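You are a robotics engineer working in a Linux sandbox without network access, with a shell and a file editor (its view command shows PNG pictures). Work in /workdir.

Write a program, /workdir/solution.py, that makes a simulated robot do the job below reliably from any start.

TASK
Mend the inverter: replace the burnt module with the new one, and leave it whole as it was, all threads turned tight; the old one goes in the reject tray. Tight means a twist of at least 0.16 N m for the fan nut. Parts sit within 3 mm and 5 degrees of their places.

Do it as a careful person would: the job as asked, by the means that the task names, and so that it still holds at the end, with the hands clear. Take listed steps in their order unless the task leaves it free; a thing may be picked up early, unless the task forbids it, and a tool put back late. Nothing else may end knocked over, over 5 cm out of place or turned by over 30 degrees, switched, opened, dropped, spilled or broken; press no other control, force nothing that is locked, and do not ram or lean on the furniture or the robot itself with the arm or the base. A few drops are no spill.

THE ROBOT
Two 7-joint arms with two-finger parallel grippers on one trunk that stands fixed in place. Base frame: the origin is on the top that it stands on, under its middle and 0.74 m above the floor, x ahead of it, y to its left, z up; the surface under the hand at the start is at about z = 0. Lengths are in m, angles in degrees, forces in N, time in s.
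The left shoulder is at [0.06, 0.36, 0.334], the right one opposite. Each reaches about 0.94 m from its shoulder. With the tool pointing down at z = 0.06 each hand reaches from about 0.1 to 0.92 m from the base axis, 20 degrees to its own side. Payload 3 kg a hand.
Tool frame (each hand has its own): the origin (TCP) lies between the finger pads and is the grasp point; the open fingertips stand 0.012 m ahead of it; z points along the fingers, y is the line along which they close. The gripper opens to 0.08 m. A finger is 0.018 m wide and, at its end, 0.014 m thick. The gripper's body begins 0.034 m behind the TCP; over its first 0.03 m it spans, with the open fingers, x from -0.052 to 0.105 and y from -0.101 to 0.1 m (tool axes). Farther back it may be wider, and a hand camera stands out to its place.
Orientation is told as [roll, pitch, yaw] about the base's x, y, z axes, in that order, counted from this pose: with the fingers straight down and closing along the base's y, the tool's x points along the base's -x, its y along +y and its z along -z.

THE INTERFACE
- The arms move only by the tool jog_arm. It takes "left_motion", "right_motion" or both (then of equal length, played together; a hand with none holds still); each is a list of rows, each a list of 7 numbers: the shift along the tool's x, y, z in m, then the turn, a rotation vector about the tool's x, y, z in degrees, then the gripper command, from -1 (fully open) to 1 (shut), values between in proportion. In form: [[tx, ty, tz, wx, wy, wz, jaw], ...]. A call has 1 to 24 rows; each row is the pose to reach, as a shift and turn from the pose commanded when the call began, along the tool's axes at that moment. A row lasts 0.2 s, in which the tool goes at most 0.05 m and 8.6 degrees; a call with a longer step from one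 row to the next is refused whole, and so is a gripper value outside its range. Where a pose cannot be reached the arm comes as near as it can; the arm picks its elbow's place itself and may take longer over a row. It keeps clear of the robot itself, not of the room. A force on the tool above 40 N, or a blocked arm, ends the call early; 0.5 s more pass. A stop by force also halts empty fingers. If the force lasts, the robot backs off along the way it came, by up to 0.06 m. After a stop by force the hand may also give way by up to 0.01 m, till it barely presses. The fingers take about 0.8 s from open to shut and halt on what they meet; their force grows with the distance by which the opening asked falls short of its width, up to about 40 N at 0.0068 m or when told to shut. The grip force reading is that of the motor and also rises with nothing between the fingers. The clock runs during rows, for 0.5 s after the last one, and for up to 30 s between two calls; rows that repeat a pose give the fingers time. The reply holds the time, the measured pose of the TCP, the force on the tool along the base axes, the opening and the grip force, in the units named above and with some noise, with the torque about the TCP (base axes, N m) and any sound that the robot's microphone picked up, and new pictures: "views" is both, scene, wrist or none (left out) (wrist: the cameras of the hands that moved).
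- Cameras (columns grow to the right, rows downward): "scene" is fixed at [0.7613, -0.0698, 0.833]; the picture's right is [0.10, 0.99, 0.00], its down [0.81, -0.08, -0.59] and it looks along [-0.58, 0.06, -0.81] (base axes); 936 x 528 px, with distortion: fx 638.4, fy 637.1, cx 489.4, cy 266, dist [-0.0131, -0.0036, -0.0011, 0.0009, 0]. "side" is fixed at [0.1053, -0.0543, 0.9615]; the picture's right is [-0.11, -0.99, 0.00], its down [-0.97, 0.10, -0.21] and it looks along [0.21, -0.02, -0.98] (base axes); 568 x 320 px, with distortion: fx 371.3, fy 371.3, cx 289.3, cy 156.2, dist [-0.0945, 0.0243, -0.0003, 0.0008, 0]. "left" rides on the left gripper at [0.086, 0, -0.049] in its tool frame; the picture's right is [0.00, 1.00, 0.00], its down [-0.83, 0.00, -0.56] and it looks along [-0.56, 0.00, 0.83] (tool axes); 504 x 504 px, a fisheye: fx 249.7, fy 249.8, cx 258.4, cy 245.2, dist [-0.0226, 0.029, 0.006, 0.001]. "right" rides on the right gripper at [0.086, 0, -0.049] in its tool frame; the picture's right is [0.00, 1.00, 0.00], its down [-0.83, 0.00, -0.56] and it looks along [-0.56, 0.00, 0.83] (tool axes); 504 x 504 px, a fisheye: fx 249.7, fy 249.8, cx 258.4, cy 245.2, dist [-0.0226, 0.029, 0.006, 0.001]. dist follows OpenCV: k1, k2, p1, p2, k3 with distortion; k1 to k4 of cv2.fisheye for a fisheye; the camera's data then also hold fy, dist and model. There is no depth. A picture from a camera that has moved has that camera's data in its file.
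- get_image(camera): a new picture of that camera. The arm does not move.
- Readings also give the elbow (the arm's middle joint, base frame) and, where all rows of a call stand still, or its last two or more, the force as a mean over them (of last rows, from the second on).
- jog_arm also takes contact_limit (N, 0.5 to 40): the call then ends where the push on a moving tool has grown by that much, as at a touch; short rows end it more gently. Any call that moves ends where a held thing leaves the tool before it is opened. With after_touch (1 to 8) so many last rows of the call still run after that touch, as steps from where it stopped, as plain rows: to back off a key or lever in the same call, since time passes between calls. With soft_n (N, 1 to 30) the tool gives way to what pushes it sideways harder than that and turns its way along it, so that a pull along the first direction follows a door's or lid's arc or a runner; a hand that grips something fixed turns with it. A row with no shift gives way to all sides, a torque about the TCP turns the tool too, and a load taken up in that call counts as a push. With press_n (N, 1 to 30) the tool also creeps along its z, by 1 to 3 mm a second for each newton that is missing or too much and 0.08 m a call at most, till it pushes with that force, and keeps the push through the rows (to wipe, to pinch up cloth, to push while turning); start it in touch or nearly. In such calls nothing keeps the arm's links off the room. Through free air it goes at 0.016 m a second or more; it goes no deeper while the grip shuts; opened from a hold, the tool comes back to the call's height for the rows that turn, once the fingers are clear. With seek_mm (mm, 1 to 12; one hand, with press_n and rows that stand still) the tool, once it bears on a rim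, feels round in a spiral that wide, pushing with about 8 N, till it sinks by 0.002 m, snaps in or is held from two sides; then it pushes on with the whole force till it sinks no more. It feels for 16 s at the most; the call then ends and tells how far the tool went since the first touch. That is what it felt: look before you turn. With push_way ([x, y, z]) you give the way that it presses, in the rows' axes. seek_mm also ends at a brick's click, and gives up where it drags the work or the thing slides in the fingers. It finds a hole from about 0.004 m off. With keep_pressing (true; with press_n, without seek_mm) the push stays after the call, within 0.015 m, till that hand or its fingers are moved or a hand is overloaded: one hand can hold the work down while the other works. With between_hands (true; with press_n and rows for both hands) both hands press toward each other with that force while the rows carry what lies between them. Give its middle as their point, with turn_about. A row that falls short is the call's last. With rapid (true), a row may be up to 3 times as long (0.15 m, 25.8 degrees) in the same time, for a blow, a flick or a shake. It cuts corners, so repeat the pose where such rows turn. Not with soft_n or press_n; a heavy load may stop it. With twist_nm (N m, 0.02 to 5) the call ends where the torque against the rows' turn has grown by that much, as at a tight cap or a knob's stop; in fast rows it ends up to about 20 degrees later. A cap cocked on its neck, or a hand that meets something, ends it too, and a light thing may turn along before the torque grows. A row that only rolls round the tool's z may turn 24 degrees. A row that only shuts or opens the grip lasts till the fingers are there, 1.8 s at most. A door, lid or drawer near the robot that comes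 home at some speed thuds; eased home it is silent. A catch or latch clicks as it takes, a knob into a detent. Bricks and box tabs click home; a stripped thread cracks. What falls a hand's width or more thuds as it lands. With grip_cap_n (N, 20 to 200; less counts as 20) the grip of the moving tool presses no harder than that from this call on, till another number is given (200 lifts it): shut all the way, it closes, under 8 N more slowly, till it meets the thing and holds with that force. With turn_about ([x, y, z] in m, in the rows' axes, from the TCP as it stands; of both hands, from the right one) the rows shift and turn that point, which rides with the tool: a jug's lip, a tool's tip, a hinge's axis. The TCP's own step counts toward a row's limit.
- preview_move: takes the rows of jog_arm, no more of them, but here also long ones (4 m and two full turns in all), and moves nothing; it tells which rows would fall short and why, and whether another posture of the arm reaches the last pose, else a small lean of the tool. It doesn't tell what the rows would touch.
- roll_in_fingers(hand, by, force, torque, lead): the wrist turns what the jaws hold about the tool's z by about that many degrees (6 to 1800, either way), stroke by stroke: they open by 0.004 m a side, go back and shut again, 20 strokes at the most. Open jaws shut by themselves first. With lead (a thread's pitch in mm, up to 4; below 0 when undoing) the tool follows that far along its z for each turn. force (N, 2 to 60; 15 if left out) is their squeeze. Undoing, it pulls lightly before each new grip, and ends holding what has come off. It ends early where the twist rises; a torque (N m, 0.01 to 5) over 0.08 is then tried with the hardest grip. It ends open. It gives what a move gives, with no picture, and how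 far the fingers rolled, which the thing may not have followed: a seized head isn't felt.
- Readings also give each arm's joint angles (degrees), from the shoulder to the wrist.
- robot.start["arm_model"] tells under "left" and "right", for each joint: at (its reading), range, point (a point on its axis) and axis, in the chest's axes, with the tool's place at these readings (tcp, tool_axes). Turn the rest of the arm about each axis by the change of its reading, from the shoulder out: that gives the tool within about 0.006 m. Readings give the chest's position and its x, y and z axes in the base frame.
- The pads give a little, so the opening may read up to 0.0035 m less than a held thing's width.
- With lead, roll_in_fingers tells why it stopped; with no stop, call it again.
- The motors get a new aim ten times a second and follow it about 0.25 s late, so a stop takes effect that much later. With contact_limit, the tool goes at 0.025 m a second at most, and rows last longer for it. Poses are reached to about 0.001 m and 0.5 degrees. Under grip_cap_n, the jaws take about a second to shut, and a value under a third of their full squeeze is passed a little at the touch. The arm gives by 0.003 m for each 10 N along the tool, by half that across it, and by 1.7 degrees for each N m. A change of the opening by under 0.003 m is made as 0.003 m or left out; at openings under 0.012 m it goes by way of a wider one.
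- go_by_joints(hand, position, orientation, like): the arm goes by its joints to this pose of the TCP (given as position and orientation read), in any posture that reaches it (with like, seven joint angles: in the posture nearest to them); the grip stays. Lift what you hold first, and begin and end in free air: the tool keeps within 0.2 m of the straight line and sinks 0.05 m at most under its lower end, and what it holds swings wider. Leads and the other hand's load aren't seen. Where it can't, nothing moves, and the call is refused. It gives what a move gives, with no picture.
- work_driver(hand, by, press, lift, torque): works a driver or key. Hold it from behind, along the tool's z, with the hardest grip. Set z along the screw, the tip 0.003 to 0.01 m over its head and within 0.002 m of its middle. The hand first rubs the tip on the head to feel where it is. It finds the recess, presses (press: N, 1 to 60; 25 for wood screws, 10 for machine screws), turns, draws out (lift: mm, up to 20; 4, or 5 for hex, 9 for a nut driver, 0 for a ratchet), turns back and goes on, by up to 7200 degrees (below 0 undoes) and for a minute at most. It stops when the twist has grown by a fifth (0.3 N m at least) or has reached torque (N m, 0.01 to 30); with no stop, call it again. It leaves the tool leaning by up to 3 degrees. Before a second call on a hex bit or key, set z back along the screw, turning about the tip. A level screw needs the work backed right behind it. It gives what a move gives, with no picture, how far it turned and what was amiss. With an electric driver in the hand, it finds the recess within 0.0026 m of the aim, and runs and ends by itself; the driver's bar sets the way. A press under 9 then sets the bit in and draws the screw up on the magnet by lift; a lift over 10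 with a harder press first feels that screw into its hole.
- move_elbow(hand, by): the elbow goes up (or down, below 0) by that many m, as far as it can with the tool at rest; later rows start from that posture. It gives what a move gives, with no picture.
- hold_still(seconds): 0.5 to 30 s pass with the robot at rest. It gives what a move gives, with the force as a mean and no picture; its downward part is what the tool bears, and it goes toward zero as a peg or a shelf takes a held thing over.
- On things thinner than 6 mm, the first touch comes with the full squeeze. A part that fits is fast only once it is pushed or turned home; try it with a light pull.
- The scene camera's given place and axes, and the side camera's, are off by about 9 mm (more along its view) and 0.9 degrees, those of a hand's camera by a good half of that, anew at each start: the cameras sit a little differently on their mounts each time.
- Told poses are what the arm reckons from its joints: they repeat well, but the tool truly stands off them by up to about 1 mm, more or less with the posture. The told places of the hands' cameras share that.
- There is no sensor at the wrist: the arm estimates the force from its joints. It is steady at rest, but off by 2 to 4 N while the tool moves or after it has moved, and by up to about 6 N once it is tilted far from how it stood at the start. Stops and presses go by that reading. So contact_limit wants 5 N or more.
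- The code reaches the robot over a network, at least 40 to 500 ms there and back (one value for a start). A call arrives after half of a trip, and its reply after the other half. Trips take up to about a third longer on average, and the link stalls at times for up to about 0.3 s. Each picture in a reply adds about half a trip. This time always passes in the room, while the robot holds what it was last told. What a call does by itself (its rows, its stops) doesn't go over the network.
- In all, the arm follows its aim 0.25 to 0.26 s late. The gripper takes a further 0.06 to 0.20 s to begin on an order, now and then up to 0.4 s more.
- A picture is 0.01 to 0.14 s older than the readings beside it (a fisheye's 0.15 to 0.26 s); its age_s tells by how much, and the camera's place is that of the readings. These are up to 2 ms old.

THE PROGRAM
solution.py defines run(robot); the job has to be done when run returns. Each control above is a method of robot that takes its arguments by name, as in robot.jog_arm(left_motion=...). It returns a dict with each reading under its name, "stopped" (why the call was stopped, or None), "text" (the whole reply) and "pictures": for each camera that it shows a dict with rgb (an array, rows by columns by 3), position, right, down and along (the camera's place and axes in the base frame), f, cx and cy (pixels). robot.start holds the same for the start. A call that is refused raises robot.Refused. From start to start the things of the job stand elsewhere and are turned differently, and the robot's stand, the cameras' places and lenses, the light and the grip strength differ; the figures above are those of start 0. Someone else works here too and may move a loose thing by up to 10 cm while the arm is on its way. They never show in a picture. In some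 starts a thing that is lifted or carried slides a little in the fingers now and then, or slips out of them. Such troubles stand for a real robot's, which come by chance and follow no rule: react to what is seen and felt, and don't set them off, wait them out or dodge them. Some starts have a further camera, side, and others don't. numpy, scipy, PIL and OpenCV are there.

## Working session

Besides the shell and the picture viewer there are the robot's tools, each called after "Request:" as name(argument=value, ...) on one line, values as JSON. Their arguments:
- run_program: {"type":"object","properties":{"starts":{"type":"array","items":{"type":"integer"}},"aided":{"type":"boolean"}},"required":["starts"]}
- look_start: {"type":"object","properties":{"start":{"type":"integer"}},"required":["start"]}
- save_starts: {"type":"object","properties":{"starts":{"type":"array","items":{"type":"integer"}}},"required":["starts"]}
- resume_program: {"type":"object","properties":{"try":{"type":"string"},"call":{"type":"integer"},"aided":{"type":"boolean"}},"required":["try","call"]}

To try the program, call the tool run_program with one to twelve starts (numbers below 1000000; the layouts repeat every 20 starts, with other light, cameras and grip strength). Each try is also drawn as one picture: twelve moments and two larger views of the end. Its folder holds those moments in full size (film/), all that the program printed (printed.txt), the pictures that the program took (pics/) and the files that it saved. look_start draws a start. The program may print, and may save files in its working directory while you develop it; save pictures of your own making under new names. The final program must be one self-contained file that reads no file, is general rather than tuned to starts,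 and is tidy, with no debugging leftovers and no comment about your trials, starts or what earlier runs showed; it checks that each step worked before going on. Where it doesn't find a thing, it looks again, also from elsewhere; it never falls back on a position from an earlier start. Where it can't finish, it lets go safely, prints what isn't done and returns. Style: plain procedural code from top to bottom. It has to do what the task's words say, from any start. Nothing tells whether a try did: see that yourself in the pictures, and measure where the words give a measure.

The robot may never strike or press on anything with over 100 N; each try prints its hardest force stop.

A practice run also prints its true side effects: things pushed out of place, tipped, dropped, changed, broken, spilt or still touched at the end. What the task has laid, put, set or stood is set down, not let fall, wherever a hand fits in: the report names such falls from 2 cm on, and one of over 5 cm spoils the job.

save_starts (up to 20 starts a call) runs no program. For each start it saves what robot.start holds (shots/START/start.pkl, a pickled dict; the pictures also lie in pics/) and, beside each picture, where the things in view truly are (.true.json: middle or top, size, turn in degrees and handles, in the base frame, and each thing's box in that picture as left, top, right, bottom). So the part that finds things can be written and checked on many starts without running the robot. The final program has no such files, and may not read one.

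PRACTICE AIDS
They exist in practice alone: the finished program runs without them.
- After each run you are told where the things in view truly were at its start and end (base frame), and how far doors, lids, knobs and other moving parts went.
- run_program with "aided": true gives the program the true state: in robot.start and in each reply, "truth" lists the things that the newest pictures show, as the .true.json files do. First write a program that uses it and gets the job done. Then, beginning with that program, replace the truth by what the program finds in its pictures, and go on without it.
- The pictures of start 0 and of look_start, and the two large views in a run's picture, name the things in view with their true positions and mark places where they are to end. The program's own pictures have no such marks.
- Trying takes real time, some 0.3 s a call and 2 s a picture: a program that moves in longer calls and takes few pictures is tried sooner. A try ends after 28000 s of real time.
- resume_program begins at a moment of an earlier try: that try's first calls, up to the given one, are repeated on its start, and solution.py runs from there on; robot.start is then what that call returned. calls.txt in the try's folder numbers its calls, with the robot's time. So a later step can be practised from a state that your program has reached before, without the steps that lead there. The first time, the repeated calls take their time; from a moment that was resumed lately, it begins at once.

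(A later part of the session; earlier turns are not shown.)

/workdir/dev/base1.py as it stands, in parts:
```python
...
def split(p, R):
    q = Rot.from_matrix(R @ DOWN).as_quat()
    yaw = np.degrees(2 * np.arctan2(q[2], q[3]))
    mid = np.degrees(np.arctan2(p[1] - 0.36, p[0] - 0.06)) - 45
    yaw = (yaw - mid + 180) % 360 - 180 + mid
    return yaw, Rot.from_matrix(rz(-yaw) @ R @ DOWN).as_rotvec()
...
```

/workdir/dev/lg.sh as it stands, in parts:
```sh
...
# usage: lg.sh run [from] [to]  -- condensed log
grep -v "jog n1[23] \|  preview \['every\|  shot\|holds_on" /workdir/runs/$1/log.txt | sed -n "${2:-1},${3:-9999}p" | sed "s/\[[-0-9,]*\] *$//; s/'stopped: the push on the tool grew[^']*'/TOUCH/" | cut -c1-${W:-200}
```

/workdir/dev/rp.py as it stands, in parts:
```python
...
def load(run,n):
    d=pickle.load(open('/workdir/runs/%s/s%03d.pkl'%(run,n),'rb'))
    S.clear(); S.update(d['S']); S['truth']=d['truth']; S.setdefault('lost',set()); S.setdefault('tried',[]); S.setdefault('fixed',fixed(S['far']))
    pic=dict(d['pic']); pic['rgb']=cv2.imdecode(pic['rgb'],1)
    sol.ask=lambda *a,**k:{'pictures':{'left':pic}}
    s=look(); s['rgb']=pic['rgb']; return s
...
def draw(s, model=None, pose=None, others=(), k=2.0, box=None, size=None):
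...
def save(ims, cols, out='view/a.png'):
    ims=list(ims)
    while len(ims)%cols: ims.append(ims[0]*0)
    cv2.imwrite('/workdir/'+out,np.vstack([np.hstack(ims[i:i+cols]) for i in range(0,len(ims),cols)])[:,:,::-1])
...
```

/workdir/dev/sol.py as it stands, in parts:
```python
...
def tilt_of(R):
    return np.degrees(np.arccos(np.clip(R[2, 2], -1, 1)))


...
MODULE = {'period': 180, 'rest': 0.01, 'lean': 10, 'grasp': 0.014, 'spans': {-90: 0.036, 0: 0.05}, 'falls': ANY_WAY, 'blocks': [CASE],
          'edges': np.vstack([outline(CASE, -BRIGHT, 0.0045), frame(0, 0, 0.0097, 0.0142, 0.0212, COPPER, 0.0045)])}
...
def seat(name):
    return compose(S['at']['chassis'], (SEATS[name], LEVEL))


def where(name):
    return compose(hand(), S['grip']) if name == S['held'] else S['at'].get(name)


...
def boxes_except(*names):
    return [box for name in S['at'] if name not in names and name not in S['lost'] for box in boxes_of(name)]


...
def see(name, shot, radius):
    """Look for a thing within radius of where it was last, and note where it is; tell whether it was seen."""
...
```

Request:
run_program(starts=[0,1,4,9,11,14,16,17,3,6,10,12], aided=true)

```text
start 0: the program ran to its end; ended at 1115 s after 633 calls; force stops 0; side effects: none; picture: runs/025_start0/film.png
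truly, at the start (base frame, m): finned heat sink middle [0.304, 0.045, 0.06], turned -90.0 degrees; fan bracket middle [0.304, 0.045, 0.084], turned -90.0 degrees; new module middle [0.272, -0.096, 0.021], turned -20.0 degrees; fan nut middle [0.304, 0.107, 0.085], turned -90.0 degrees; fan nut middle [0.304, -0.017, 0.085], turned -90.0 degrees; burnt module middle [0.304, 0.045, 0.035], turned -90.0 degrees; reject tray top [0.287, -0.27, 0.012], turned -90.0 degrees; inverter leaflet middle [0.615, 0.004, 0.133], turned -94.0 degrees; inverter chassis middle [0.322, 0.045, 0.047], turned -90.0 degrees; repair kit board middle [0.327, 0.045, 0.006], turned -90.0 degrees; reject tray middle [0.287, -0.27, 0.023], turned -90.0 degrees
truly, at the end (base frame, m): finned heat sink middle [0.302, 0.046, 0.06], turned -90.0 degrees; fan bracket middle [0.302, 0.046, 0.084], turned -90.0 degrees; new module middle [0.302, 0.046, 0.035], turned 90.0 degrees; fan nut middle [0.302, 0.108, 0.085], turned -137.0 degrees; fan nut middle [0.302, -0.016, 0.085], turned -59.0 degrees; burnt module middle [0.287, -0.273, 0.022], turned -120.0 degrees; reject tray top [0.287, -0.27, 0.012], turned -90.0 degrees; inverter chassis middle [0.32, 0.046, 0.047], turned -90.0 degrees; repair kit board middle [0.327, 0.045, 0.006], turned -90.0 degrees; inverter leaflet middle [0.615, 0.004, 0.133], turned -94.0 degrees; reject tray middle [0.287, -0.27, 0.023], turned -90.0 degrees
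Mishap: the heat sink has slipped out of the fingers
The inverter is mended.
time 1114.6 cpu 75 MB 254

start 1: the program ran to its end; ended at 675 s after 370 calls; force stops 0; side effects: md base was pushed out of place; picture: runs/025_start1/film.png
truly, at the start (base frame, m): finned heat sink middle [0.354, -0.055, 0.06], turned -90.0 degrees; fan bracket middle [0.354, -0.055, 0.084], turned -90.0 degrees; new module middle [0.251, -0.041, 0.018], turned 100.0 degrees; fan nut middle [0.354, 0.007, 0.085], turned -90.0 degrees; fan nut middle [0.354, -0.117, 0.085], turned -90.0 degrees; burnt module middle [0.354, -0.055, 0.035], turned -90.0 degrees; reject tray top [0.337, -0.37, 0.012], turned -90.0 degrees; inverter leaflet middle [0.671, -0.05, 0.133], turned -94.0 degrees; inverter chassis middle [0.372, -0.055, 0.047], turned -90.0 degrees; repair kit board middle [0.377, -0.055, 0.006], turned -90.0 degrees; reject tray middle [0.337, -0.37, 0.023], turned -90.0 degrees
truly, at the end (base frame, m): finned heat sink middle [0.35, 0.14, 0.023], turned -90.0 degrees; fan bracket middle [0.459, -0.25, 0.017], turned -90.0 degrees; new module middle [0.433, 0.256, 0.053], turned 88.0 degrees; fan nut middle [0.26, -0.18, 0.015], turned -143.0 degrees; fan nut middle [0.26, 0.07, 0.015], turned -138.0 degrees; burnt module middle [0.338, -0.372, 0.022], turned -120.0 degrees; reject tray top [0.337, -0.37, 0.012], turned -90.0 degrees; inverter chassis middle [0.453, 0.256, 0.061], turned -92.0 degrees; repair kit board middle [0.377, -0.055, 0.006], turned -90.0 degrees; inverter leaflet middle [0.671, -0.05, 0.133], turned -94.0 degrees; carton leaflet middle [0.4, 0.664, 0.133], turned -180.0 degrees
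Mishap: the new module does not sit right
Mishap: the chassis is nowhere to be seen
Mishap while withdrawing: something is in the way of the new module
Mishap while withdrawing: something is in the way of the new module
Could not fit the new module; going through the steps once more.
Mishap: the chassis is nowhere to be seen
Mishap while withdrawing: something is in the way of the new module
Mishap while withdrawing: something is in the way of the new module
Not done: fit the new module; fit the heat sink; fit the fan bracket; screw on the left nut; screw on the right nut; tighten the nuts; check the inverter
time 674.5 cpu 98 MB 393

start 4: the program ran to its end; ended at 797 s after 425 calls; force stops 0; side effects: md base was pushed out of place; picture: runs/025_start4/film.png
truly, at the start (base frame, m): finned heat sink middle [0.304, 0.045, 0.06], turned -90.0 degrees; fan bracket middle [0.304, 0.045, 0.084], turned -90.0 degrees; new module middle [0.184, -0.022, 0.018], turned -138.0 degrees; fan nut middle [0.304, 0.107, 0.085], turned -90.0 degrees; fan nut middle [0.304, -0.017, 0.085], turned -90.0 degrees; burnt module middle [0.304, 0.045, 0.035], turned -90.0 degrees; reject tray top [0.287, -0.27, 0.012], turned -90.0 degrees; inverter leaflet middle [0.612, -0.067, 0.133], turned -89.0 degrees; inverter chassis middle [0.322, 0.045, 0.047], turned -90.0 degrees; reject tray middle [0.287, -0.27, 0.023], turned -90.0 degrees; repair kit board middle [0.327, 0.045, 0.006], turned -90.0 degrees
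truly, at the end (base frame, m): finned heat sink middle [0.361, 0.24, 0.023], turned -90.0 degrees; fan bracket middle [0.41, -0.151, 0.017], turned -90.0 degrees; new module middle [0.341, -0.156, 0.055], turned -135.0 degrees; fan nut middle [0.21, 0.06, 0.015], turned -60.0 degrees; fan nut middle [0.245, -0.085, 0.015], turned 164.0 degrees; burnt module middle [0.287, -0.272, 0.022], turned -120.0 degrees; reject tray top [0.287, -0.27, 0.012], turned -90.0 degrees; inverter chassis middle [0.354, -0.167, 0.069], turned -135.0 degrees; reject tray middle [0.287, -0.27, 0.023], turned -90.0 degrees; repair kit board middle [0.327, 0.045, 0.006], turned -90.0 degrees; inverter leaflet middle [0.632, -0.07, 0.133], turned -92.0 degrees
Mishap: the right nut has slipped out of the fingers
Mishap: the new module does not sit right
Mishap: the new module has shifted in the fingers
Mishap while withdrawing: something is in the way of the new module
Mishap while withdrawing: something is in the way of the new module
Mishap: the chassis is nowhere to be seen
Mishap while withdrawing: something is in the way of the new module
Mishap while withdrawing: something is in the way of the new module
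Could not fit the new module; going through the steps once more.
Mishap: the new module has shifted in the fingers
Mishap while withdrawing: something is in the way of the new module
Mishap while withdrawing: something is in the way of the new module
Mishap: the chassis is nowhere to be seen
Mishap while withdrawing: something is in the way of the new module
Mishap while withdrawing: something is in the way of the new module
Not done: fit the new module; fit the heat sink; fit the fan bracket; screw on the left nut; screw on the right nut; tighten the nuts; check the inverter
time 796.8 cpu 159 MB 392

start 9: the program ran to its end; ended at 1223 s after 645 calls; force stops 0; side effects: none; picture: runs/025_start9/film.png
truly, at the start (base frame, m): finned heat sink middle [0.304, 0.045, 0.06], turned -90.0 degrees; fan bracket middle [0.304, 0.045, 0.084], turned -90.0 degrees; new module middle [0.265, -0.099, 0.022], turned 141.0 degrees; fan nut middle [0.304, 0.107, 0.085], turned -90.0 degrees; fan nut middle [0.304, -0.017, 0.085], turned -90.0 degrees; burnt module middle [0.304, 0.045, 0.035], turned -90.0 degrees; reject tray top [0.287, -0.27, 0.012], turned -90.0 degrees; inverter leaflet middle [0.614, 0.023, 0.133], turned -90.0 degrees; inverter chassis middle [0.322, 0.045, 0.047], turned -90.0 degrees; repair kit board middle [0.327, 0.045, 0.006], turned -90.0 degrees; reject tray middle [0.287, -0.27, 0.023], turned -90.0 degrees; circuit board middle [0.925, 0.372, 0.118], turned 179.0 degrees
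truly, at the end (base frame, m): finned heat sink middle [0.301, 0.045, 0.06], turned -90.0 degrees; fan bracket middle [0.301, 0.045, 0.084], turned -90.0 degrees; new module middle [0.301, 0.046, 0.035], turned -91.0 degrees; fan nut middle [0.301, 0.108, 0.085], turned 98.0 degrees; fan nut middle [0.301, -0.016, 0.085], turned -80.0 degrees; burnt module middle [0.288, -0.27, 0.022], turned -120.0 degrees; reject tray top [0.287, -0.27, 0.012], turned -90.0 degrees; inverter chassis middle [0.319, 0.046, 0.047], turned -90.0 degrees; repair kit board middle [0.327, 0.045, 0.006], turned -90.0 degrees; inverter leaflet middle [0.614, 0.023, 0.133], turned -90.0 degrees; reject tray middle [0.287, -0.27, 0.023], turned -90.0 degrees
The inverter is mended.
time 1222.3 cpu 56 MB 254

start 11: the program ran to its end; ended at 1130 s after 608 calls; force stops 0; side effects: none; picture: runs/025_start11/film.png
truly, at the start (base frame, m): finned heat sink middle [0.304, 0.045, 0.06], turned -90.0 degrees; fan bracket middle [0.304, 0.045, 0.084], turned -90.0 degrees; new module middle [0.268, -0.118, 0.022], turned -108.0 degrees; fan nut middle [0.304, 0.107, 0.085], turned -90.0 degrees; fan nut middle [0.304, -0.017, 0.085], turned -90.0 degrees; burnt module middle [0.304, 0.045, 0.035], turned -90.0 degrees; reject tray top [0.287, -0.27, 0.012], turned -90.0 degrees; inverter leaflet middle [0.597, 0.013, 0.133], turned -88.0 degrees; inverter chassis middle [0.322, 0.045, 0.047], turned -90.0 degrees; repair kit board middle [0.327, 0.045, 0.006], turned -90.0 degrees; reject tray middle [0.287, -0.27, 0.023], turned -90.0 degrees
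truly, at the end (base frame, m): finned heat sink middle [0.304, 0.045, 0.06], turned -90.0 degrees; fan bracket middle [0.303, 0.045, 0.084], turned -90.0 degrees; new module middle [0.304, 0.045, 0.035], turned -90.0 degrees; fan nut middle [0.303, 0.107, 0.085], turned -152.0 degrees; fan nut middle [0.304, -0.017, 0.085], turned -88.0 degrees; burnt module middle [0.287, -0.272, 0.022], turned -121.0 degrees; reject tray top [0.287, -0.27, 0.012], turned -90.0 degrees; inverter chassis middle [0.322, 0.045, 0.047], turned -90.0 degrees; repair kit board middle [0.327, 0.045, 0.006], turned -90.0 degrees; inverter leaflet middle [0.597, 0.013, 0.133], turned -88.0 degrees; reject tray middle [0.287, -0.27, 0.023], turned -90.0 degrees
The inverter is mended.
time 1130.0 cpu 53 MB 254

start 14: the program ran to its end; ended at 918 s after 611 calls; force stops 0; side effects: none; picture: runs/025_start14/film.png
truly, at the start (base frame, m): finned heat sink middle [0.304, -0.005, 0.06], turned -90.0 degrees; fan bracket middle [0.304, -0.005, 0.084], turned -90.0 degrees; new module middle [0.167, -0.113, 0.016], turned 130.0 degrees; fan nut middle [0.304, 0.057, 0.085], turned -90.0 degrees; fan nut middle [0.304, -0.067, 0.085], turned -90.0 degrees; burnt module middle [0.304, -0.005, 0.035], turned -90.0 degrees; reject tray top [0.287, -0.32, 0.012], turned -90.0 degrees; inverter leaflet middle [0.623, 0.044, 0.133], turned -93.0 degrees; reject tray middle [0.287, -0.32, 0.023], turned -90.0 degrees; inverter chassis middle [0.322, -0.005, 0.047], turned -90.0 degrees; repair kit board middle [0.327, -0.005, 0.006], turned -90.0 degrees
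truly, at the end (base frame, m): finned heat sink middle [0.303, -0.005, 0.06], turned -91.0 degrees; fan bracket middle [0.302, -0.004, 0.084], turned -91.0 degrees; new module middle [0.302, -0.004, 0.035], turned -91.0 degrees; fan nut middle [0.303, 0.058, 0.085], turned -147.0 degrees; fan nut middle [0.302, -0.066, 0.085], turned -96.0 degrees; burnt module middle [0.288, -0.319, 0.022], turned -120.0 degrees; reject tray top [0.287, -0.32, 0.012], turned -90.0 degrees; inverter chassis middle [0.32, -0.004, 0.047], turned -91.0 degrees; repair kit board middle [0.327, -0.005, 0.006], turned -90.0 degrees; inverter leaflet middle [0.623, 0.044, 0.133], turned -93.0 degrees; reject tray middle [0.287, -0.32, 0.023], turned -90.0 degrees
The inverter is mended.
time 917.7 cpu 50 MB 254

start 16: the program ran to its end; ended at 1056 s after 621 calls; force stops 0; side effects: none; picture: runs/025_start16/film.png
truly, at the start (base frame, m): finned heat sink middle [0.354, -0.005, 0.06], turned -90.0 degrees; fan bracket middle [0.354, -0.005, 0.084], turned -90.0 degrees; new module middle [0.216, -0.083, 0.015], turned -89.0 degrees; fan nut middle [0.354, 0.057, 0.085], turned -90.0 degrees; fan nut middle [0.354, -0.067, 0.085], turned -90.0 degrees; burnt module middle [0.354, -0.005, 0.035], turned -90.0 degrees; reject tray top [0.337, -0.32, 0.012], turned -90.0 degrees; inverter leaflet middle [0.65, 0.03, 0.133], turned -90.0 degrees; reject tray middle [0.337, -0.32, 0.023], turned -90.0 degrees; inverter chassis middle [0.372, -0.005, 0.047], turned -90.0 degrees; repair kit board middle [0.377, -0.005, 0.006], turned -90.0 degrees
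truly, at the end (base frame, m): finned heat sink middle [0.353, -0.005, 0.06], turned -90.0 degrees; fan bracket middle [0.354, -0.005, 0.084], turned -90.0 degrees; new module middle [0.354, -0.004, 0.035], turned -90.0 degrees; fan nut middle [0.354, 0.058, 0.085], turned -143.0 degrees; fan nut middle [0.353, -0.066, 0.085], turned 170.0 degrees; burnt module middle [0.338, -0.324, 0.022], turned -120.0 degrees; reject tray top [0.337, -0.32, 0.012], turned -90.0 degrees; inverter chassis middle [0.372, -0.004, 0.047], turned -90.0 degrees; repair kit board middle [0.377, -0.005, 0.006], turned -90.0 degrees; inverter leaflet middle [0.65, 0.03, 0.133], turned -90.0 degrees; reject tray middle [0.337, -0.32, 0.023], turned -90.0 degrees
Mishap: the new module has shifted in the fingers
The inverter is mended.
time 1055.9 cpu 52 MB 254

start 17: the program ran to its end; ended at 731 s after 408 calls; force stops 0; side effects: md base was pushed out of place; picture: runs/025_start17/film.png
truly, at the start (base frame, m): finned heat sink middle [0.254, -0.055, 0.06], turned -90.0 degrees; fan bracket middle [0.254, -0.055, 0.084], turned -90.0 degrees; new module middle [0.13, -0.222, 0.018], turned -23.0 degrees; fan nut middle [0.254, 0.007, 0.085], turned -90.0 degrees; fan nut middle [0.254, -0.117, 0.085], turned -90.0 degrees; burnt module middle [0.254, -0.055, 0.035], turned -90.0 degrees; reject tray top [0.237, -0.37, 0.012], turned -90.0 degrees; inverter leaflet middle [0.561, -0.023, 0.133], turned -94.0 degrees; reject tray middle [0.237, -0.37, 0.023], turned -90.0 degrees; inverter chassis middle [0.272, -0.055, 0.047], turned -90.0 degrees
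truly, at the end (base frame, m): finned heat sink middle [0.301, 0.139, 0.023], turned -90.0 degrees; fan bracket middle [0.359, -0.25, 0.017], turned -90.0 degrees; new module middle [0.161, 0.041, 0.034], turned 0.0 degrees; fan nut middle [0.16, -0.08, 0.015], turned -44.0 degrees; fan nut middle [0.25, -0.21, 0.015], turned -180.0 degrees; burnt module middle [0.242, -0.37, 0.022], turned -150.0 degrees; reject tray top [0.237, -0.37, 0.012], turned -90.0 degrees; inverter chassis middle [0.161, 0.023, 0.045], turned -180.0 degrees; repair kit board middle [0.277, -0.055, 0.006], turned -90.0 degrees; inverter leaflet middle [0.586, -0.028, 0.133], turned -98.0 degrees; reject tray middle [0.237, -0.37, 0.023], turned -90.0 degrees
Mishap: the new module does not sit right
Mishap: the chassis is nowhere to be seen
Mishap while withdrawing: something is in the way of the new module
Mishap while withdrawing: something is in the way of the new module
Could not fit the new module; going through the steps once more.
Mishap: the chassis is nowhere to be seen
Mishap while withdrawing: something is in the way of the new module
Mishap while withdrawing: something is in the way of the new module
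Not done: fit the new module; fit the heat sink; fit the fan bracket; screw on the left nut; screw on the right nut; tighten the nuts; check the inverter
time 731.1 cpu 117 MB 404

start 3: the program ran to its end; ended at 987 s after 584 calls; force stops 0; side effects: none; picture: runs/025_start3/film.png
truly, at the start (base frame, m): finned heat sink middle [0.304, 0.045, 0.06], turned -90.0 degrees; fan bracket middle [0.304, 0.045, 0.084], turned -90.0 degrees; new module middle [0.192, -0.002, 0.018], turned -178.0 degrees; fan nut middle [0.304, 0.107, 0.085], turned -90.0 degrees; fan nut middle [0.304, -0.017, 0.085], turned -90.0 degrees; burnt module middle [0.304, 0.045, 0.035], turned -90.0 degrees; reject tray top [0.287, -0.27, 0.012], turned -90.0 degrees; inverter leaflet middle [0.623, -0.05, 0.133], turned -91.0 degrees; reject tray middle [0.287, -0.27, 0.023], turned -90.0 degrees; circuit board middle [0.925, 0.372, 0.118], turned 179.0 degrees; inverter chassis middle [0.322, 0.045, 0.047], turned -90.0 degrees
truly, at the end (base frame, m): finned heat sink middle [0.303, 0.044, 0.06], turned -90.0 degrees; fan bracket middle [0.303, 0.045, 0.084], turned -91.0 degrees; new module middle [0.303, 0.045, 0.035], turned -90.0 degrees; fan nut middle [0.303, 0.107, 0.085], turned -153.0 degrees; fan nut middle [0.303, -0.017, 0.085], turned 163.0 degrees; burnt module middle [0.287, -0.273, 0.022], turned -120.0 degrees; reject tray top [0.287, -0.27, 0.012], turned -90.0 degrees; inverter chassis middle [0.321, 0.045, 0.047], turned -90.0 degrees; repair kit board middle [0.327, 0.045, 0.006], turned -90.0 degrees; inverter leaflet middle [0.623, -0.05, 0.133], turned -91.0 degrees; reject tray middle [0.287, -0.27, 0.023], turned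 -90.0 degrees
The inverter is mended.
time 987.1 cpu 52 MB 254

start 6: the program ran to its end; ended at 1035 s after 646 calls; force stops 0; side effects: none; picture: runs/025_start6/film.png
truly, at the start (base frame, m): finned heat sink middle [0.254, 0.045, 0.06], turned -90.0 degrees; fan bracket middle [0.254, 0.045, 0.084], turned -90.0 degrees; new module middle [0.149, -0.119, 0.02], turned 126.0 degrees; fan nut middle [0.254, 0.107, 0.085], turned -90.0 degrees; fan nut middle [0.254, -0.017, 0.085], turned -90.0 degrees; burnt module middle [0.254, 0.045, 0.035], turned -90.0 degrees; reject tray top [0.237, -0.27, 0.012], turned -90.0 degrees; inverter leaflet middle [0.562, -0.017, 0.133], turned -94.0 degrees; inverter chassis middle [0.272, 0.045, 0.047], turned -90.0 degrees; repair kit board middle [0.277, 0.045, 0.006], turned -90.0 degrees
truly, at the end (base frame, m): finned heat sink middle [0.252, 0.047, 0.06], turned -90.0 degrees; fan bracket middle [0.252, 0.047, 0.084], turned -90.0 degrees; new module middle [0.252, 0.048, 0.035], turned -90.0 degrees; fan nut middle [0.253, 0.11, 0.085], turned -143.0 degrees; fan nut middle [0.252, -0.014, 0.085], turned -80.0 degrees; burnt module middle [0.236, -0.271, 0.022], turned -120.0 degrees; reject tray top [0.237, -0.27, 0.012], turned -90.0 degrees; inverter chassis middle [0.27, 0.047, 0.047], turned -90.0 degrees; repair kit board middle [0.277, 0.045, 0.006], turned -90.0 degrees; inverter leaflet middle [0.562, -0.017, 0.133], turned -94.0 degrees; reject tray middle [0.237, -0.27, 0.023], turned -90.0 degrees
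Mishap: the new module has slipped out of the fingers
The inverter is mended.
time 1035.2 cpu 66 MB 254

start 10: the program ran to its end; ended at 1124 s after 621 calls; force stops 0; side effects: none; picture: runs/025_start10/film.png
truly, at the start (base frame, m): finned heat sink middle [0.254, 0.045, 0.06], turned -90.0 degrees; fan bracket middle [0.254, 0.045, 0.084], turned -90.0 degrees; new module middle [0.136, 0.02, 0.018], turned -119.0 degrees; fan nut middle [0.254, 0.107, 0.085], turned -90.0 degrees; fan nut middle [0.254, -0.017, 0.085], turned -90.0 degrees; burnt module middle [0.254, 0.045, 0.035], turned -90.0 degrees; reject tray top [0.237, -0.27, 0.012], turned -90.0 degrees; inverter leaflet middle [0.562, 0.02, 0.133], turned -84.0 degrees; inverter chassis middle [0.272, 0.045, 0.047], turned -90.0 degrees; repair kit board middle [0.277, 0.045, 0.006], turned -90.0 degrees
truly, at the end (base frame, m): finned heat sink middle [0.252, 0.045, 0.06], turned -90.0 degrees; fan bracket middle [0.252, 0.045, 0.084], turned -90.0 degrees; new module middle [0.252, 0.046, 0.035], turned 90.0 degrees; fan nut middle [0.252, 0.108, 0.085], turned -164.0 degrees; fan nut middle [0.252, -0.016, 0.085], turned -111.0 degrees; burnt module middle [0.237, -0.273, 0.022], turned -120.0 degrees; reject tray top [0.237, -0.27, 0.012], turned -90.0 degrees; inverter chassis middle [0.27, 0.046, 0.047], turned -90.0 degrees; repair kit board middle [0.277, 0.045, 0.006], turned -90.0 degrees; inverter leaflet middle [0.562, 0.02, 0.133], turned -84.0 degrees; reject tray middle [0.237, -0.27, 0.023], turned -90.0 degrees
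Mishap: the hand met something on its way
The inverter is mended.
time 1124.0 cpu 53 MB 254

start 12: the program ran to its end; ended at 600 s after 335 calls; force stops 0; side effects: md base was pushed out of place; picture: runs/025_start12/film.png
truly, at the start (base frame, m): finned heat sink middle [0.354, 0.045, 0.06], turned -90.0 degrees; fan bracket middle [0.354, 0.045, 0.084], turned -90.0 degrees; new module middle [0.222, -0.141, 0.017], turned 123.0 degrees; fan nut middle [0.354, 0.107, 0.085], turned -90.0 degrees; fan nut middle [0.354, -0.017, 0.085], turned -90.0 degrees; burnt module middle [0.354, 0.045, 0.035], turned -90.0 degrees; reject tray top [0.337, -0.27, 0.012], turned -90.0 degrees; inverter leaflet middle [0.652, -0.021, 0.133], turned -89.0 degrees; inverter chassis middle [0.372, 0.045, 0.047], turned -90.0 degrees; reject tray middle [0.337, -0.27, 0.023], turned -90.0 degrees; repair kit board middle [0.377, 0.045, 0.006], turned -90.0 degrees
truly, at the end (base frame, m): finned heat sink middle [0.36, 0.24, 0.023], turned -90.0 degrees; fan bracket middle [0.449, -0.119, 0.017], turned -135.0 degrees; new module middle [0.379, 0.374, 0.05], turned 91.0 degrees; fan nut middle [0.26, 0.049, 0.015], turned -60.0 degrees; fan nut middle [0.26, -0.081, 0.015], turned -148.0 degrees; burnt module middle [0.337, -0.272, 0.022], turned -120.0 degrees; reject tray top [0.337, -0.27, 0.012], turned -90.0 degrees; inverter chassis middle [0.397, 0.376, 0.06], turned -90.0 degrees; repair kit board middle [0.377, 0.045, 0.006], turned -90.0 degrees; carton leaflet middle [0.4, 0.764, 0.133], turned -180.0 degrees
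Mishap: the new module does not sit right
Mishap: the chassis is nowhere to be seen
Mishap while withdrawing: something is in the way of the new module
Mishap while withdrawing: something is in the way of the new module
Could not fit the new module; going through the steps once more.
Mishap: the chassis is nowhere to be seen
Mishap while withdrawing: something is in the way of the new module
Mishap while withdrawing: something is in the way of the new module
Not done: fit the new module; fit the heat sink; fit the fan bracket; screw on the left nut; screw on the right nut; tighten the nuts; check the inverter
time 600.5 cpu 94 MB 394
```

```bash
cd /workdir; for s in 1 4 17 12; do echo == $s; awk '/>> line_up .*new module/{f=1} f{print; n++} n>48{exit}' runs/025_start$s/log.txt | grep -v "preview\|  shot" | sed "s/\[[-0-9,]*\] *$//; s/'stopped: the push on the tool grew[^']*'/TOUCH/" | cut -c1-230 | awk '/>> press_home/{g=1} g||/inhand|see /{print}' | head -32; done
```

```text
== 1
  inhand new module True [0.82, 0.82, 0.82, 0.82] slide [0.1, 0.0, -0.3] [-0.2, -0.1, -0.4] [355.1, -55.4, 124.8] y-0.5 t0.6 err [0.1, -0.4, -0.2] yaw 179.0 tilt 0
  see chassis 0.016 True [0.91, 0.91, 0.91] [354.3, -55.1, 0.1] y0.0 t0.1 err [0.2, -0.1, 0.1] yaw 0.0 tilt 0 0.4s
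  inhand new module True [0.97, 0.97, 0.97, 0.97] slide [0.1, -0.0, -0.2] [-0.4, -0.1, -0.5] [354.1, -55.3, 49.0] y0.2 t0.4 err [0.1, -1.3, 0.0] yaw 180.0 tilt 0
  see chassis 0.016 True [0.93, 0.92, 0.92] [354.2, -55.3, 0.3] y0.1 t0.2 err [0.1, -0.3, 0.3] yaw 0.0 tilt 0 0.4s
>> press_home 
243 t422 jog n1 [354.3, -55.8, 50.8] [0.1, 0.4, -89.4] F[1.5, 1.7, 3.6] T0.09 w35.4 30.8 
244 t423 jog n1 [354.2, -55.7, 50.7] [0.2, 0.3, -89.3] F[3.2, 1.0, 5.3] T0.13 w35.4 30.8 
245 t424 jog n1 [354.4, -56.0, 50.6] [0.1, 0.3, -89.4] F[1.0, 2.3, 7.4] T0.1 w35.4 30.7 
246 t425 jog n1 [354.3, -56.0, 50.6] [0.1, 0.2, -89.4] F[1.1, 0.6, 9.2] T0.11 w35.4 31.0 
247 t426 jog n1 [354.4, -56.0, 50.6] [0.1, 0.2, -89.5] F[0.5, 1.1, 11.8] T0.1 w35.4 31.0 
248 t427 jog n1 [354.4, -56.1, 50.5] [0.2, 0.2, -89.5] F[-0.3, 2.3, 14.5] T0.09 w35.4 30.8 
249 t427 jog n1 [354.4, -56.1, 50.5] [0.2, 0.2, -89.5] F[0.1, 2.1, 14.1] T0.08 w35.4 30.9 
250 t428 jog n1 [354.0, -55.9, 49.5] [0.1, 0.2, -89.5] F[-0.9, 3.4, 14.7] T0.09 w35.4 30.5 [64,25,-8,134,9,21,-42] ['heard: snap']
251 t429 jog n1 [354.0, -55.9, 49.6] [0.1, 0.2, -89.5] F[1.1, -1.4, 0.0] T0.1 w35.4 31.2 
252 t430 jog n1 [354.3, -55.1, 49.6] [0.3, 0.6, -89.0] F[1.9, 0.8, 0.8] T0.15 w49.3 0.0 
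253 t432 jog n4 [354.2, -55.3, 69.9] [0.3, 0.6, -89.0] F[1.7, 1.3, 1.6] T-0.06 w49.3 0.1 
254 t433 jog n5 [353.9, -55.1, 139.6] [0.3, 0.6, -89.0] F[2.8, 1.7, -0.3] T0.02 w49.3 0.0 
>> check_seated ['new module']
  see chassis 0.016 True [0.93, 0.93, 0.93] [354.1, -54.9, 0.1] y0.0 t0.1 err [0.0, 0.1, 0.1] yaw 0.0 tilt 0 0.4s
  see new module 0.016 True [0.92, 0.88, 0.88] [354.3, -54.3, 35.1] y0.7 t9.9 err [0.3, 0.7, 0.1] yaw 180.0 tilt 0 0.0s
!! check_seated the new module does not sit right
!! fit_part the new module does not sit right
>> withdraw 
256 t435 jog n1 [353.9, -55.1, 139.4] [0.3, 0.6, -89.0] F[2.9, 1.6, -0.1] T0.0 w63.4 0.0 
>> fit_part ['new module']
>> pick_up_true ['new module']
>> search ['new module']
>> examine ['new module', '[0.3543, -0.0543]']
259 t439 jog n16 [354.1, -55.1, 160.5] [0.1, 0.2, 20.0] F[2.4, 0.8, -0.5] T0.01 w63.4 0.1 
262 t444 jog n17 [354.7, -53.4, 159.6] [0.0, -0.3, -99.4] F[3.2, 0.8, 1.0] T0.03 w63.4 0.0 
265 t448 jog n18 [354.1, -54.5, 160.0] [-0.3, 0.1, 140.4] F[2.4, 0.6, 0.1] T0.05 w63.4 0.0 
== 4
  inhand new module True [0.82, 0.82, 0.82, 0.82] slide [0.1, -0.1, 0.1] [-0.6, -0.2, -0.0] [303.9, 45.3, 126.0] y-0.0 t0.8 err [-0.1, -0.7, -0.0] yaw 0.0 tilt 1
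  see chassis 0.016 True [0.92, 0.92, 0.92] [303.3, 44.9, 0.3] y-0.1 t0.1 err [-0.6, -0.0, 0.3] yaw 0.0 tilt 0 0.4s
  inhand new module True [0.89, 0.89, 0.89, 0.89] slide [0.2, -0.2, 0.1] [-0.7, -0.4, 0.1] [303.7, 44.8, 49.4] y-0.0 t0.4 err [-0.3, -0.2, 0.4] yaw 0.0 tilt 0
  see chassis 0.016 True [0.95, 0.94, 0.32] [303.7, 44.9, -0.0] y-0.1 t0.1 err [-0.3, -0.1, 0.0] yaw 0.0 tilt 0 0.4s
>> press_home 
223 t378 jog n1 [303.8, 44.5, 50.3] [-0.3, 0.8, -90.1] F[-3.2, 1.3, 1.9] T0.07 w35.2 44.7 
224 t379 jog n1 [303.8, 44.6, 50.2] [-0.2, 0.7, -90.1] F[-2.5, 0.0, 3.5] T0.09 w35.2 44.9 
225 t380 jog n1 [303.9, 44.5, 50.2] [-0.3, 0.8, -90.2] F[-3.5, 2.1, 7.1] T0.08 w35.2 44.3 
226 t381 jog n1 [303.9, 44.4, 50.1] [-0.2, 0.7, -90.2] F[-3.3, 0.7, 9.2] T0.07 w35.2 44.6 
227 t382 jog n1 [303.9, 44.4, 50.0] [-0.2, 0.7, -90.2] F[-3.8, 1.6, 12.1] T0.06 w35.2 45.3 
228 t382 jog n1 [303.5, 44.7, 49.0] [-0.3, 0.6, -90.2] F[-5.8, 3.1, 12.5] T0.08 w35.2 45.3 [56,15,-3,154,3,11,-40] ['heard: snap']
229 t383 jog n1 [303.5, 44.7, 49.0] [-0.3, 0.6, -90.2] F[-6.3, 0.0, 0.0] T0.12 w35.2 44.4 
230 t384 jog n1 [303.8, 45.0, 48.9] [-0.3, 0.6, -90.2] F[-2.1, 0.7, -1.6] T0.13 w49.2 0.1 
231 t385 jog n3 [303.8, 44.8, 69.3] [-0.3, 0.6, -90.2] F[-0.7, 0.7, -0.7] T0.0 w49.2 0.0 
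232 t387 jog n5 [303.6, 44.9, 140.1] [-0.2, 0.6, -90.2] F[-1.7, 1.0, -2.7] T-0.15 w49.2 0.0 
>> check_seated ['new module']
  see chassis 0.016 True [0.94, 0.94, 0.94] [303.6, 45.4, -0.3] y-0.2 t0.1 err [-0.4, 0.3, -0.3] yaw 0.0 tilt 0 0.3s
  see new module 0.016 True [0.84, 0.83, 0.82] [303.7, 46.7, 34.9] y0.4 t8.0 err [-0.3, 1.7, -0.1] yaw 0.0 tilt 0 0.0s
!! check_seated the new module does not sit right
!! fit_part the new module does not sit right
>> withdraw 
234 t388 jog n1 [303.6, 44.8, 139.9] [-0.3, 0.6, -90.2] F[-1.6, 1.0, -2.5] T-0.15 w63.3 0.0 
>> fit_part ['new module']
>> pick_up_true ['new module']
>> search ['new module']
>> examine ['new module', '[0.3037, 0.0467]']
237 t392 jog n17 [303.7, 46.2, 159.9] [0.3, -0.2, 22.6] F[-0.7, 2.5, -1.4] T-0.04 w63.3 0.1 
240 t396 jog n17 [303.7, 46.5, 159.9] [0.1, -0.1, -96.9] F[-1.4, -0.2, -1.5] T-0.06 w63.3 0.1 
243 t401 jog n18 [303.6, 46.7, 160.0] [0.2, -0.1, 142.6] F[-2.1, 1.2, -0.6] T0.04 w63.3 0.1 
<< examine [303.8, 45.0, 34.9] y-0.2 t0.6 | 100.3333 10.2s
== 17
  inhand new module True [0.89, 0.89, 0.89, 0.89] slide [0.2, 0.1, 0.1] [-0.2, -0.0, 0.2] [253.7, -55.6, 126.6] y0.3 t0.2 err [-0.3, -0.6, 0.6] yaw 180.0 tilt 1
  see chassis 0.016 True [0.92, 0.92, 0.92] [254.3, -55.0, 0.3] y-0.0 t0.0 err [0.3, 0.1, 0.3] yaw 0.0 tilt 0 0.4s
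  inhand new module True [0.95, 0.95, 0.95, 0.95] slide [0.2, -0.0, 0.0] [-0.2, 0.2, 0.1] [254.0, -55.2, 49.1] y-0.3 t0.2 err [-0.0, -1.2, 0.1] yaw 180.0 tilt 1
  see chassis 0.016 True [0.9, 0.9, 0.9] [254.5, -55.0, 0.3] y-0.0 t0.2 err [0.4, -0.1, 0.3] yaw 0.0 tilt 0 0.5s
>> press_home 
286 t464 jog n1 [254.3, -55.8, 50.7] [0.1, -0.1, -90.2] F[1.0, 0.2, 2.2] T0.13 w35.3 37.5 
287 t465 jog n1 [254.3, -55.9, 50.6] [0.1, -0.2, -90.2] F[0.4, 1.1, 5.1] T0.16 w35.3 37.7 
288 t466 jog n1 [254.3, -56.1, 50.3] [0.1, -0.1, -90.2] F[0.0, 2.1, 7.8] T0.13 w35.3 38.1 
289 t467 jog n1 [254.3, -56.2, 50.3] [0.0, -0.2, -90.2] F[-1.9, 1.4, 10.2] T0.18 w35.3 37.7 
290 t468 jog n1 [254.3, -56.2, 50.2] [0.0, -0.2, -90.2] F[-2.2, 2.2, 12.7] T0.18 w35.3 37.9 
291 t469 jog n1 [254.4, -56.2, 50.1] [0.0, -0.2, -90.2] F[-2.7, 3.1, 15.5] T0.2 w35.3 37.8 
292 t470 jog n1 [254.4, -56.2, 50.1] [0.0, -0.2, -90.2] F[-2.7, 3.0, 15.2] T0.2 w35.3 38.3 
293 t470 jog n1 [254.0, -55.7, 49.2] [0.1, -0.2, -90.2] F[-2.5, 6.7, 18.7] T0.09 w35.3 37.8 [62,20,2,144,-3,16,-23] ['heard: snap']
294 t471 jog n1 [254.0, -55.8, 49.2] [0.1, -0.2, -90.2] F[0.4, 0.7, 0.5] T0.14 w35.3 37.8 
295 t473 jog n1 [254.0, -55.8, 49.1] [-0.3, 0.1, -90.2] F[0.9, 0.0, -0.7] T0.02 w49.3 0.1 
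296 t474 jog n4 [254.5, -55.7, 69.5] [-0.3, 0.1, -90.2] F[0.7, -0.6, -0.5] T0.0 w49.3 0.1 
297 t476 jog n5 [253.7, -55.3, 139.6] [-0.3, 0.1, -90.2] F[0.1, -1.0, -0.1] T-0.02 w49.3 0.0 
>> check_seated ['new module']
  see chassis 0.016 True [0.93, 0.93, 0.93] [254.1, -55.0, 0.2] y-0.1 t0.0 err [0.2, -0.1, 0.2] yaw 0.0 tilt 0 0.5s
  see new module 0.016 True [0.92, 0.91, 0.91] [254.1, -54.4, 34.9] y0.1 t8.7 err [0.1, 0.6, -0.1] yaw 180.0 tilt 0 0.1s
!! check_seated the new module does not sit right
!! fit_part the new module does not sit right
>> withdraw 
299 t478 jog n1 [253.7, -55.4, 139.4] [-0.3, 0.1, -90.2] F[0.1, -0.9, -0.1] T-0.01 w63.3 0.0 
>> fit_part ['new module']
>> pick_up_true ['new module']
>> search ['new module']
>> examine ['new module', '[0.2541, -0.0544]']
302 t482 jog n15 [254.7, -54.3, 160.4] [0.0, -0.5, 10.0] F[0.3, -1.5, -0.2] T-0.06 w63.3 0.0 
305 t487 jog n17 [254.3, -54.6, 160.1] [-0.2, -0.1, -110.1] F[0.8, -1.4, -0.6] T0.02 w63.3 0.0 
308 t492 jog n17 [253.8, -54.6, 160.2] [-0.2, 0.0, 130.1] F[-0.5, -1.1, 0.6] T0.1 w63.3 0.0 
== 12
  inhand new module True [0.82, 0.82, 0.81, 0.81] slide [0.1, -0.2, 0.1] [0.4, -0.4, -0.5] [353.8, 46.2, 126.8] y-0.8 t0.7 err [-0.2, -0.8, -0.2] yaw 180.0 tilt 1
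  see chassis 0.016 True [0.85, 0.85, 0.85] [353.8, 44.6, -0.1] y-0.8 t0.2 err [0.8, -0.5, -0.1] yaw 0.0 tilt 0 0.3s
  inhand new module True [0.95, 0.95, 0.95, 0.95] slide [0.1, -0.5, -0.0] [0.0, -0.5, -0.5] [353.6, 44.6, 49.2] y-0.7 t0.2 err [0.6, -0.4, 0.2] yaw 180.0 tilt 1
  see chassis 0.016 True [0.9, 0.9, 0.87] [354.0, 44.7, 0.5] y-0.6 t0.2 err [0.8, -0.4, 0.5] yaw 0.0 tilt 0 0.6s
>> press_home 
219 t370 jog n1 [353.7, 44.5, 50.7] [-0.3, -0.2, -90.2] F[-0.8, -1.6, 3.1] T0.14 w35.4 30.4 
220 t370 jog n1 [353.8, 44.4, 50.6] [-0.3, -0.2, -90.3] F[-1.2, -1.2, 5.4] T0.14 w35.4 31.1 
221 t371 jog n1 [354.0, 44.4, 50.6] [-0.2, -0.3, -90.3] F[-1.5, -3.1, 6.7] T0.14 w35.4 30.7 
222 t372 jog n1 [354.1, 44.5, 50.5] [-0.3, -0.3, -90.2] F[-2.5, -2.2, 9.9] T0.18 w35.4 31.4 
223 t372 jog n1 [354.1, 44.4, 50.5] [-0.3, -0.3, -90.2] F[-3.2, -1.7, 12.4] T0.2 w35.4 31.4 
224 t373 jog n1 [354.1, 44.5, 50.3] [-0.3, -0.2, -90.1] F[-3.8, -1.0, 15.5] T0.23 w35.4 31.3 
225 t374 jog n1 [354.1, 44.5, 50.3] [-0.3, -0.2, -90.1] F[-3.8, -1.1, 15.2] T0.23 w35.4 31.0 
226 t375 jog n1 [353.8, 44.6, 49.5] [-0.2, -0.3, -90.2] F[-6.6, 3.1, 18.5] T0.2 w35.4 30.7 [45,18,2,149,-1,13,-43] ['heard: snap']
227 t376 jog n1 [353.8, 44.6, 49.5] [-0.2, -0.3, -90.2] F[-1.2, -2.5, -0.4] T0.18 w35.4 31.0 
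228 t377 jog n1 [353.7, 44.6, 49.4] [-0.2, -0.3, -90.2] F[-0.8, -2.5, -0.9] T0.16 w49.3 0.0 
229 t378 jog n3 [354.0, 45.3, 69.8] [-0.2, -0.4, -90.2] F[0.2, -1.5, 0.2] T-0.28 w49.3 0.1 
230 t380 jog n5 [353.6, 45.2, 139.9] [-0.2, -0.3, -90.2] F[0.3, -0.6, -0.8] T-0.05 w49.3 0.0 
>> check_seated ['new module']
  see chassis 0.016 True [0.9, 0.9, 0.9] [354.0, 44.7, 0.3] y-0.7 t0.1 err [-0.0, -0.5, 0.4] yaw 0.0 tilt 0 0.3s
  see new module 0.016 True [0.91, 0.88, 0.88] [354.3, 45.6, 35.3] y0.1 t9.3 err [0.3, 0.6, 0.3] yaw 180.0 tilt 0 0.0s
!! check_seated the new module does not sit right
!! fit_part the new module does not sit right
>> withdraw 
232 t381 jog n1 [353.6, 45.1, 139.7] [-0.2, -0.3, -90.2] F[0.3, -0.5, -0.9] T-0.05 w63.4 0.0 
>> fit_part ['new module']
>> pick_up_true ['new module']
>> search ['new module']
>> examine ['new module', '[0.3543, 0.0456]']
235 t385 jog n17 [354.7, 45.6, 160.4] [0.1, 0.2, 28.2] F[0.2, -3.1, -1.6] T-0.13 w63.4 0.0 
238 t390 jog n18 [354.4, 45.5, 159.5] [0.0, 0.1, -92.2] F[-0.1, -1.3, -0.6] T0.04 w63.4 0.2 
241 t394 jog n17 [354.5, 45.8, 160.3] [-0.1, 0.3, 148.3] F[0.3, -1.0, -0.2] T0.04 w63.4 0.1 
<< examine [353.8, 45.0, 35.2] y-0.6 t0.1 | 88.3333 9.0s
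```

```bash
cd /workdir; awk '/<< examine/{f=1} f{print; n++} n>42{exit}' runs/025_start12/log.txt | grep -v "preview\|  shot" | sed "s/\[[-0-9,]*\] *$//; s/'stopped: the push on the tool grew[^']*'/TOUCH/" | cut -c1-200; grep -c "heard: snap" runs/025_*/log.txt; grep -h "heard" runs/025_*/log.txt | sed "s/.*heard/heard/" | sort | uniq -c; for s in 0 3 6 9 10 11 14 16; do grep -A3 ">> check_seated \['new" runs/025_start$s/log.txt | grep "see new" | cut -c1-150; done
```

```text
<< examine [353.8, 45.0, 35.2] y-0.6 t0.1 | 88.3333 9.0s
<< search True 9.0s
  found [353.8, 45.0, 35.2] y-0.6 t0.1 err [-0.2, 0.0, 0.2] yaw 180.0 tilt 0
>> choose_grasp ['new module']
<< choose_grasp [0.0, 0.0, 14.0] y0.0 t180.0 | [0.0, 0.0, 14.0] y0.0 t180.0 0.1s
  grasp [353.8, 45.0, 49.2] lean -0 roll -0 wrist 1 rel -0 stance 0
244 t407 jog n18 [352.8, 44.6, 139.3] [-0.2, -0.2, -90.6] F[0.4, -2.0, 0.2] T0.18 w52.3 0.1 
  see new module 0.016 True [0.91, 0.91, 0.74] [353.8, 43.6, 34.5] y-0.8 t1.0 err [-0.2, -1.4, -0.5] yaw 180.0 tilt 0 0.1s
246 t411 jog n14 [354.4, 44.1, 79.1] [-0.3, 0.3, -90.8] F[-0.8, -2.4, -0.5] T0.17 w52.3 0.1 
  see new module 0.016 True [0.94, 0.94, 0.41] [354.0, 44.8, 35.6] y-0.7 t0.4 err [0.0, -0.2, 0.6] yaw 180.0 tilt 0 0.1s
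248 t412 jog n2 [354.4, 44.1, 79.2] [0.4, -0.1, -90.7] F[-0.7, -0.9, -0.2] T0.17 w52.3 0.0 
249 t413 jog n2 [353.4, 45.2, 80.7] [-0.2, -0.2, -90.7] F[0.6, -2.0, -1.6] T-0.02 w52.3 0.0 
250 t414 jog n2 [354.1, 44.9, 79.1] [0.1, 0.2, -90.7] F[1.1, -2.7, -0.4] T-0.03 w52.3 0.0 
251 t415 jog n4 [354.0, 45.0, 68.9] [0.1, 0.2, -90.7] F[0.4, -2.3, -0.3] T0.21 w52.3 0.0 
252 t418 jog n11 [354.0, 44.8, 50.9] [-0.3, -0.3, -90.8] F[-0.3, -1.5, -0.9] T0.15 w52.3 0.0 
253 t419 jog n1 [353.6, 44.8, 49.8] [-0.3, -0.1, -90.7] F[-0.7, 0.8, 1.1] T0.1 w35.4 31.2 
254 t421 jog n5 [353.8, 44.2, 62.1] [-0.7, -0.1, -90.7] F[0.5, -1.8, -16.0] T-0.14 w35.4 31.0 
255 t422 jog n5 [352.9, 45.0, 140.0] [-0.4, 0.0, -90.7] F[0.3, -3.0, -15.2] T0.0 w35.4 30.8 
>> line_up ['new module', '0.014', '[0.0, 0.0]', 'None']
256 t426 jog n17 [354.1, 43.7, 63.3] [0.3, -0.3, -90.8] F[-0.1, -0.9, -13.9] T0.24 w35.4 30.8 
257 t428 jog n2 [354.2, 45.0, 63.7] [0.0, 0.2, -90.8] F[-1.1, -1.3, -16.1] T0.18 w35.4 30.8 
258 t428 jog n2 [353.4, 44.4, 62.8] [0.2, -0.2, -90.8] F[-0.4, -0.7, -14.7] T0.1 w35.4 30.5 
259 t429 jog n2 [354.5, 44.8, 63.2] [0.1, -0.2, -90.7] F[-0.3, -0.1, -15.5] T0.13 w35.4 30.9 
  inhand new module True [0.79, 0.79, 0.78, 0.78] slide [0.1, -0.7, -0.1] [-0.4, -0.2, -0.0] [354.6, 44.0, 49.1] y-0.7 t0.7 err [0.6, -1.0, 0.1] yaw 180.0 tilt 0
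  see chassis 0.016 False [0.23, 0.22, 0.2]  err [-0.0, -0.5, -12.6] yaw 0.0 tilt 0 0.3s
  see chassis 0.14 False [0.33, 0.29, 0.22, 0.22]  err [-0.0, -0.5, -12.6] yaw 0.0 tilt 0 0.9s
>> search ['chassis']
261 t432 jog n5 [354.3, 45.0, 140.2] [-0.1, -0.2, -90.6] F[0.5, -2.2, -15.8] T-0.06 w35.4 31.0 
262 t436 jog n14 [361.1, -1.0, 330.3] [0.2, 29.6, 0.2] F[-1.1, -1.3, -16.7] T-0.18 w35.4 30.5 
  see chassis 0.4 False [0.37, 0.22, 0.18, 0.15]  err [13.0, 27.5, -279.6] yaw 90.0 tilt 28 4.2s
264 t442 jog n6 [329.9, -170.1, 300.1] [-0.6, 30.3, -30.4] F[0.0, -2.2, -16.6] T-0.08 w35.4 30.7 
  see chassis 0.4 False [0.38, 0.29, 0.23, 0.19]  err [35.0, 197.5, -248.6] yaw 60.0 tilt 29 3.7s
266 t449 jog n10 [398.8, 120.5, 331.2] [0.7, 29.6, 0.4] F[0.5, -1.5, -17.2] T0.05 w35.4 31.3 
  see chassis 0.4 False [0.3, 0.25, 0.25, 0.22]  err [-25.0, -93.5, -281.6] yaw 90.0 tilt 28 3.3s
268 t456 jog n14 [300.0, -50.4, 281.1] [-0.5, 29.7, -89.9] F[-0.6, -1.9, -16.7] T0.04 w35.4 30.8 
runs/025_start0/log.txt:1
runs/025_start1/log.txt:1
runs/025_start10/log.txt:1
runs/025_start11/log.txt:1
runs/025_start12/log.txt:1
runs/025_start14/log.txt:1
runs/025_start16/log.txt:1
runs/025_start17/log.txt:1
runs/025_start3/log.txt:1
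runs/025_start4/log.txt:1
runs/025_start6/log.txt:1
runs/025_start9/log.txt:1
      1 heard: pop', "stopped in row 16 (left hand): the force on the tool changed by as much as was asked; the commanded pose now lies on the row's line, as far along as the tool got"]
     12 heard: pop']
     12 heard: snap']
      1 heard: thud', 'stopped in row 13 (left hand): the held thing left the tool; the commanded pose is now the measured one']
      1 heard: thud', 'stopped in row 5 (left hand): the held thing left the tool; the commanded pose is now the measured one']
  see new module 0.016 True [0.83, 0.83, 0.72] [303.7, 44.8, 34.5] y0.1 t1.6 err [-0.3, -0.2, -0.5] yaw 180.0 tilt 0 0.0s
  see new module 0.016 True [0.86, 0.86, 0.68] [303.8, 44.5, 34.5] y0.1 t0.2 err [-0.2, -0.5, -0.5] yaw 0.0 tilt 0 0.0s
  see new module 0.016 True [0.83, 0.83, 0.8] [252.1, 45.6, 34.2] y-0.7 t1.0 err [-0.9, -0.4, -0.8] yaw 0.0 tilt 0 0.0s
  see new module 0.016 True [0.83, 0.82, 0.81] [303.6, 44.2, 35.0] y-0.4 t1.3 err [0.6, -0.8, 0.0] yaw 0.0 tilt 0 0.1s
  see new module 0.016 True [0.94, 0.94, 0.49] [254.1, 43.3, 33.9] y0.5 t1.2 err [1.1, -1.7, -1.1] yaw 180.0 tilt 0 0.1s
  see new module 0.016 True [0.92, 0.92, 0.89] [303.3, 43.7, 34.2] y-0.5 t0.9 err [-0.7, -1.3, -0.8] yaw 0.0 tilt 0 0.1s
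  see new module 0.016 True [0.91, 0.89, 0.84] [304.0, -6.7, 34.7] y-0.1 t2.6 err [0.0, -1.7, -0.3] yaw 0.0 tilt 0 0.0s
  see new module 0.016 True [0.82, 0.82, 0.77] [354.6, -5.2, 34.0] y0.6 t0.8 err [0.6, -0.2, -1.0] yaw 0.0 tilt 0 0.1s
```

```bash
cd /workdir/dev; cat > tv.py <<'E'
from rp import *
import re
ims=[]
for st in (1,4,17,12):
    L=open('../runs/025_start%d/log.txt'%st).read().split('\n'); i=[k for k,l in enumerate(L) if l.startswith(">> check_seated ['new")][0]
    n=int(L[i+1].split()[1]); s=load('025_start%d'%st,n); see('chassis',s,.016); p0=seat('new module'); see('new module',s,.016); p=where('new module')
    print(st,n,tilt_of(p[1]),Q[-3:])
    ims+=[draw(s,MODULE,p,boxes_except('new module'),k=4,size=110),draw(s,MODULE,p0,boxes_except('new module'),k=4,size=110)]
save(ims,4)
E
python3 tv.py
```

```text
1 34 9.902404533688395 [0.88, 0.88, 0.92]
4 31 8.044608907471376 [0.83, 0.82, 0.84]
17 34 8.747422925451332 [0.91, 0.91, 0.92]
12 30 9.295299051962601 [0.88, 0.88, 0.91]
```

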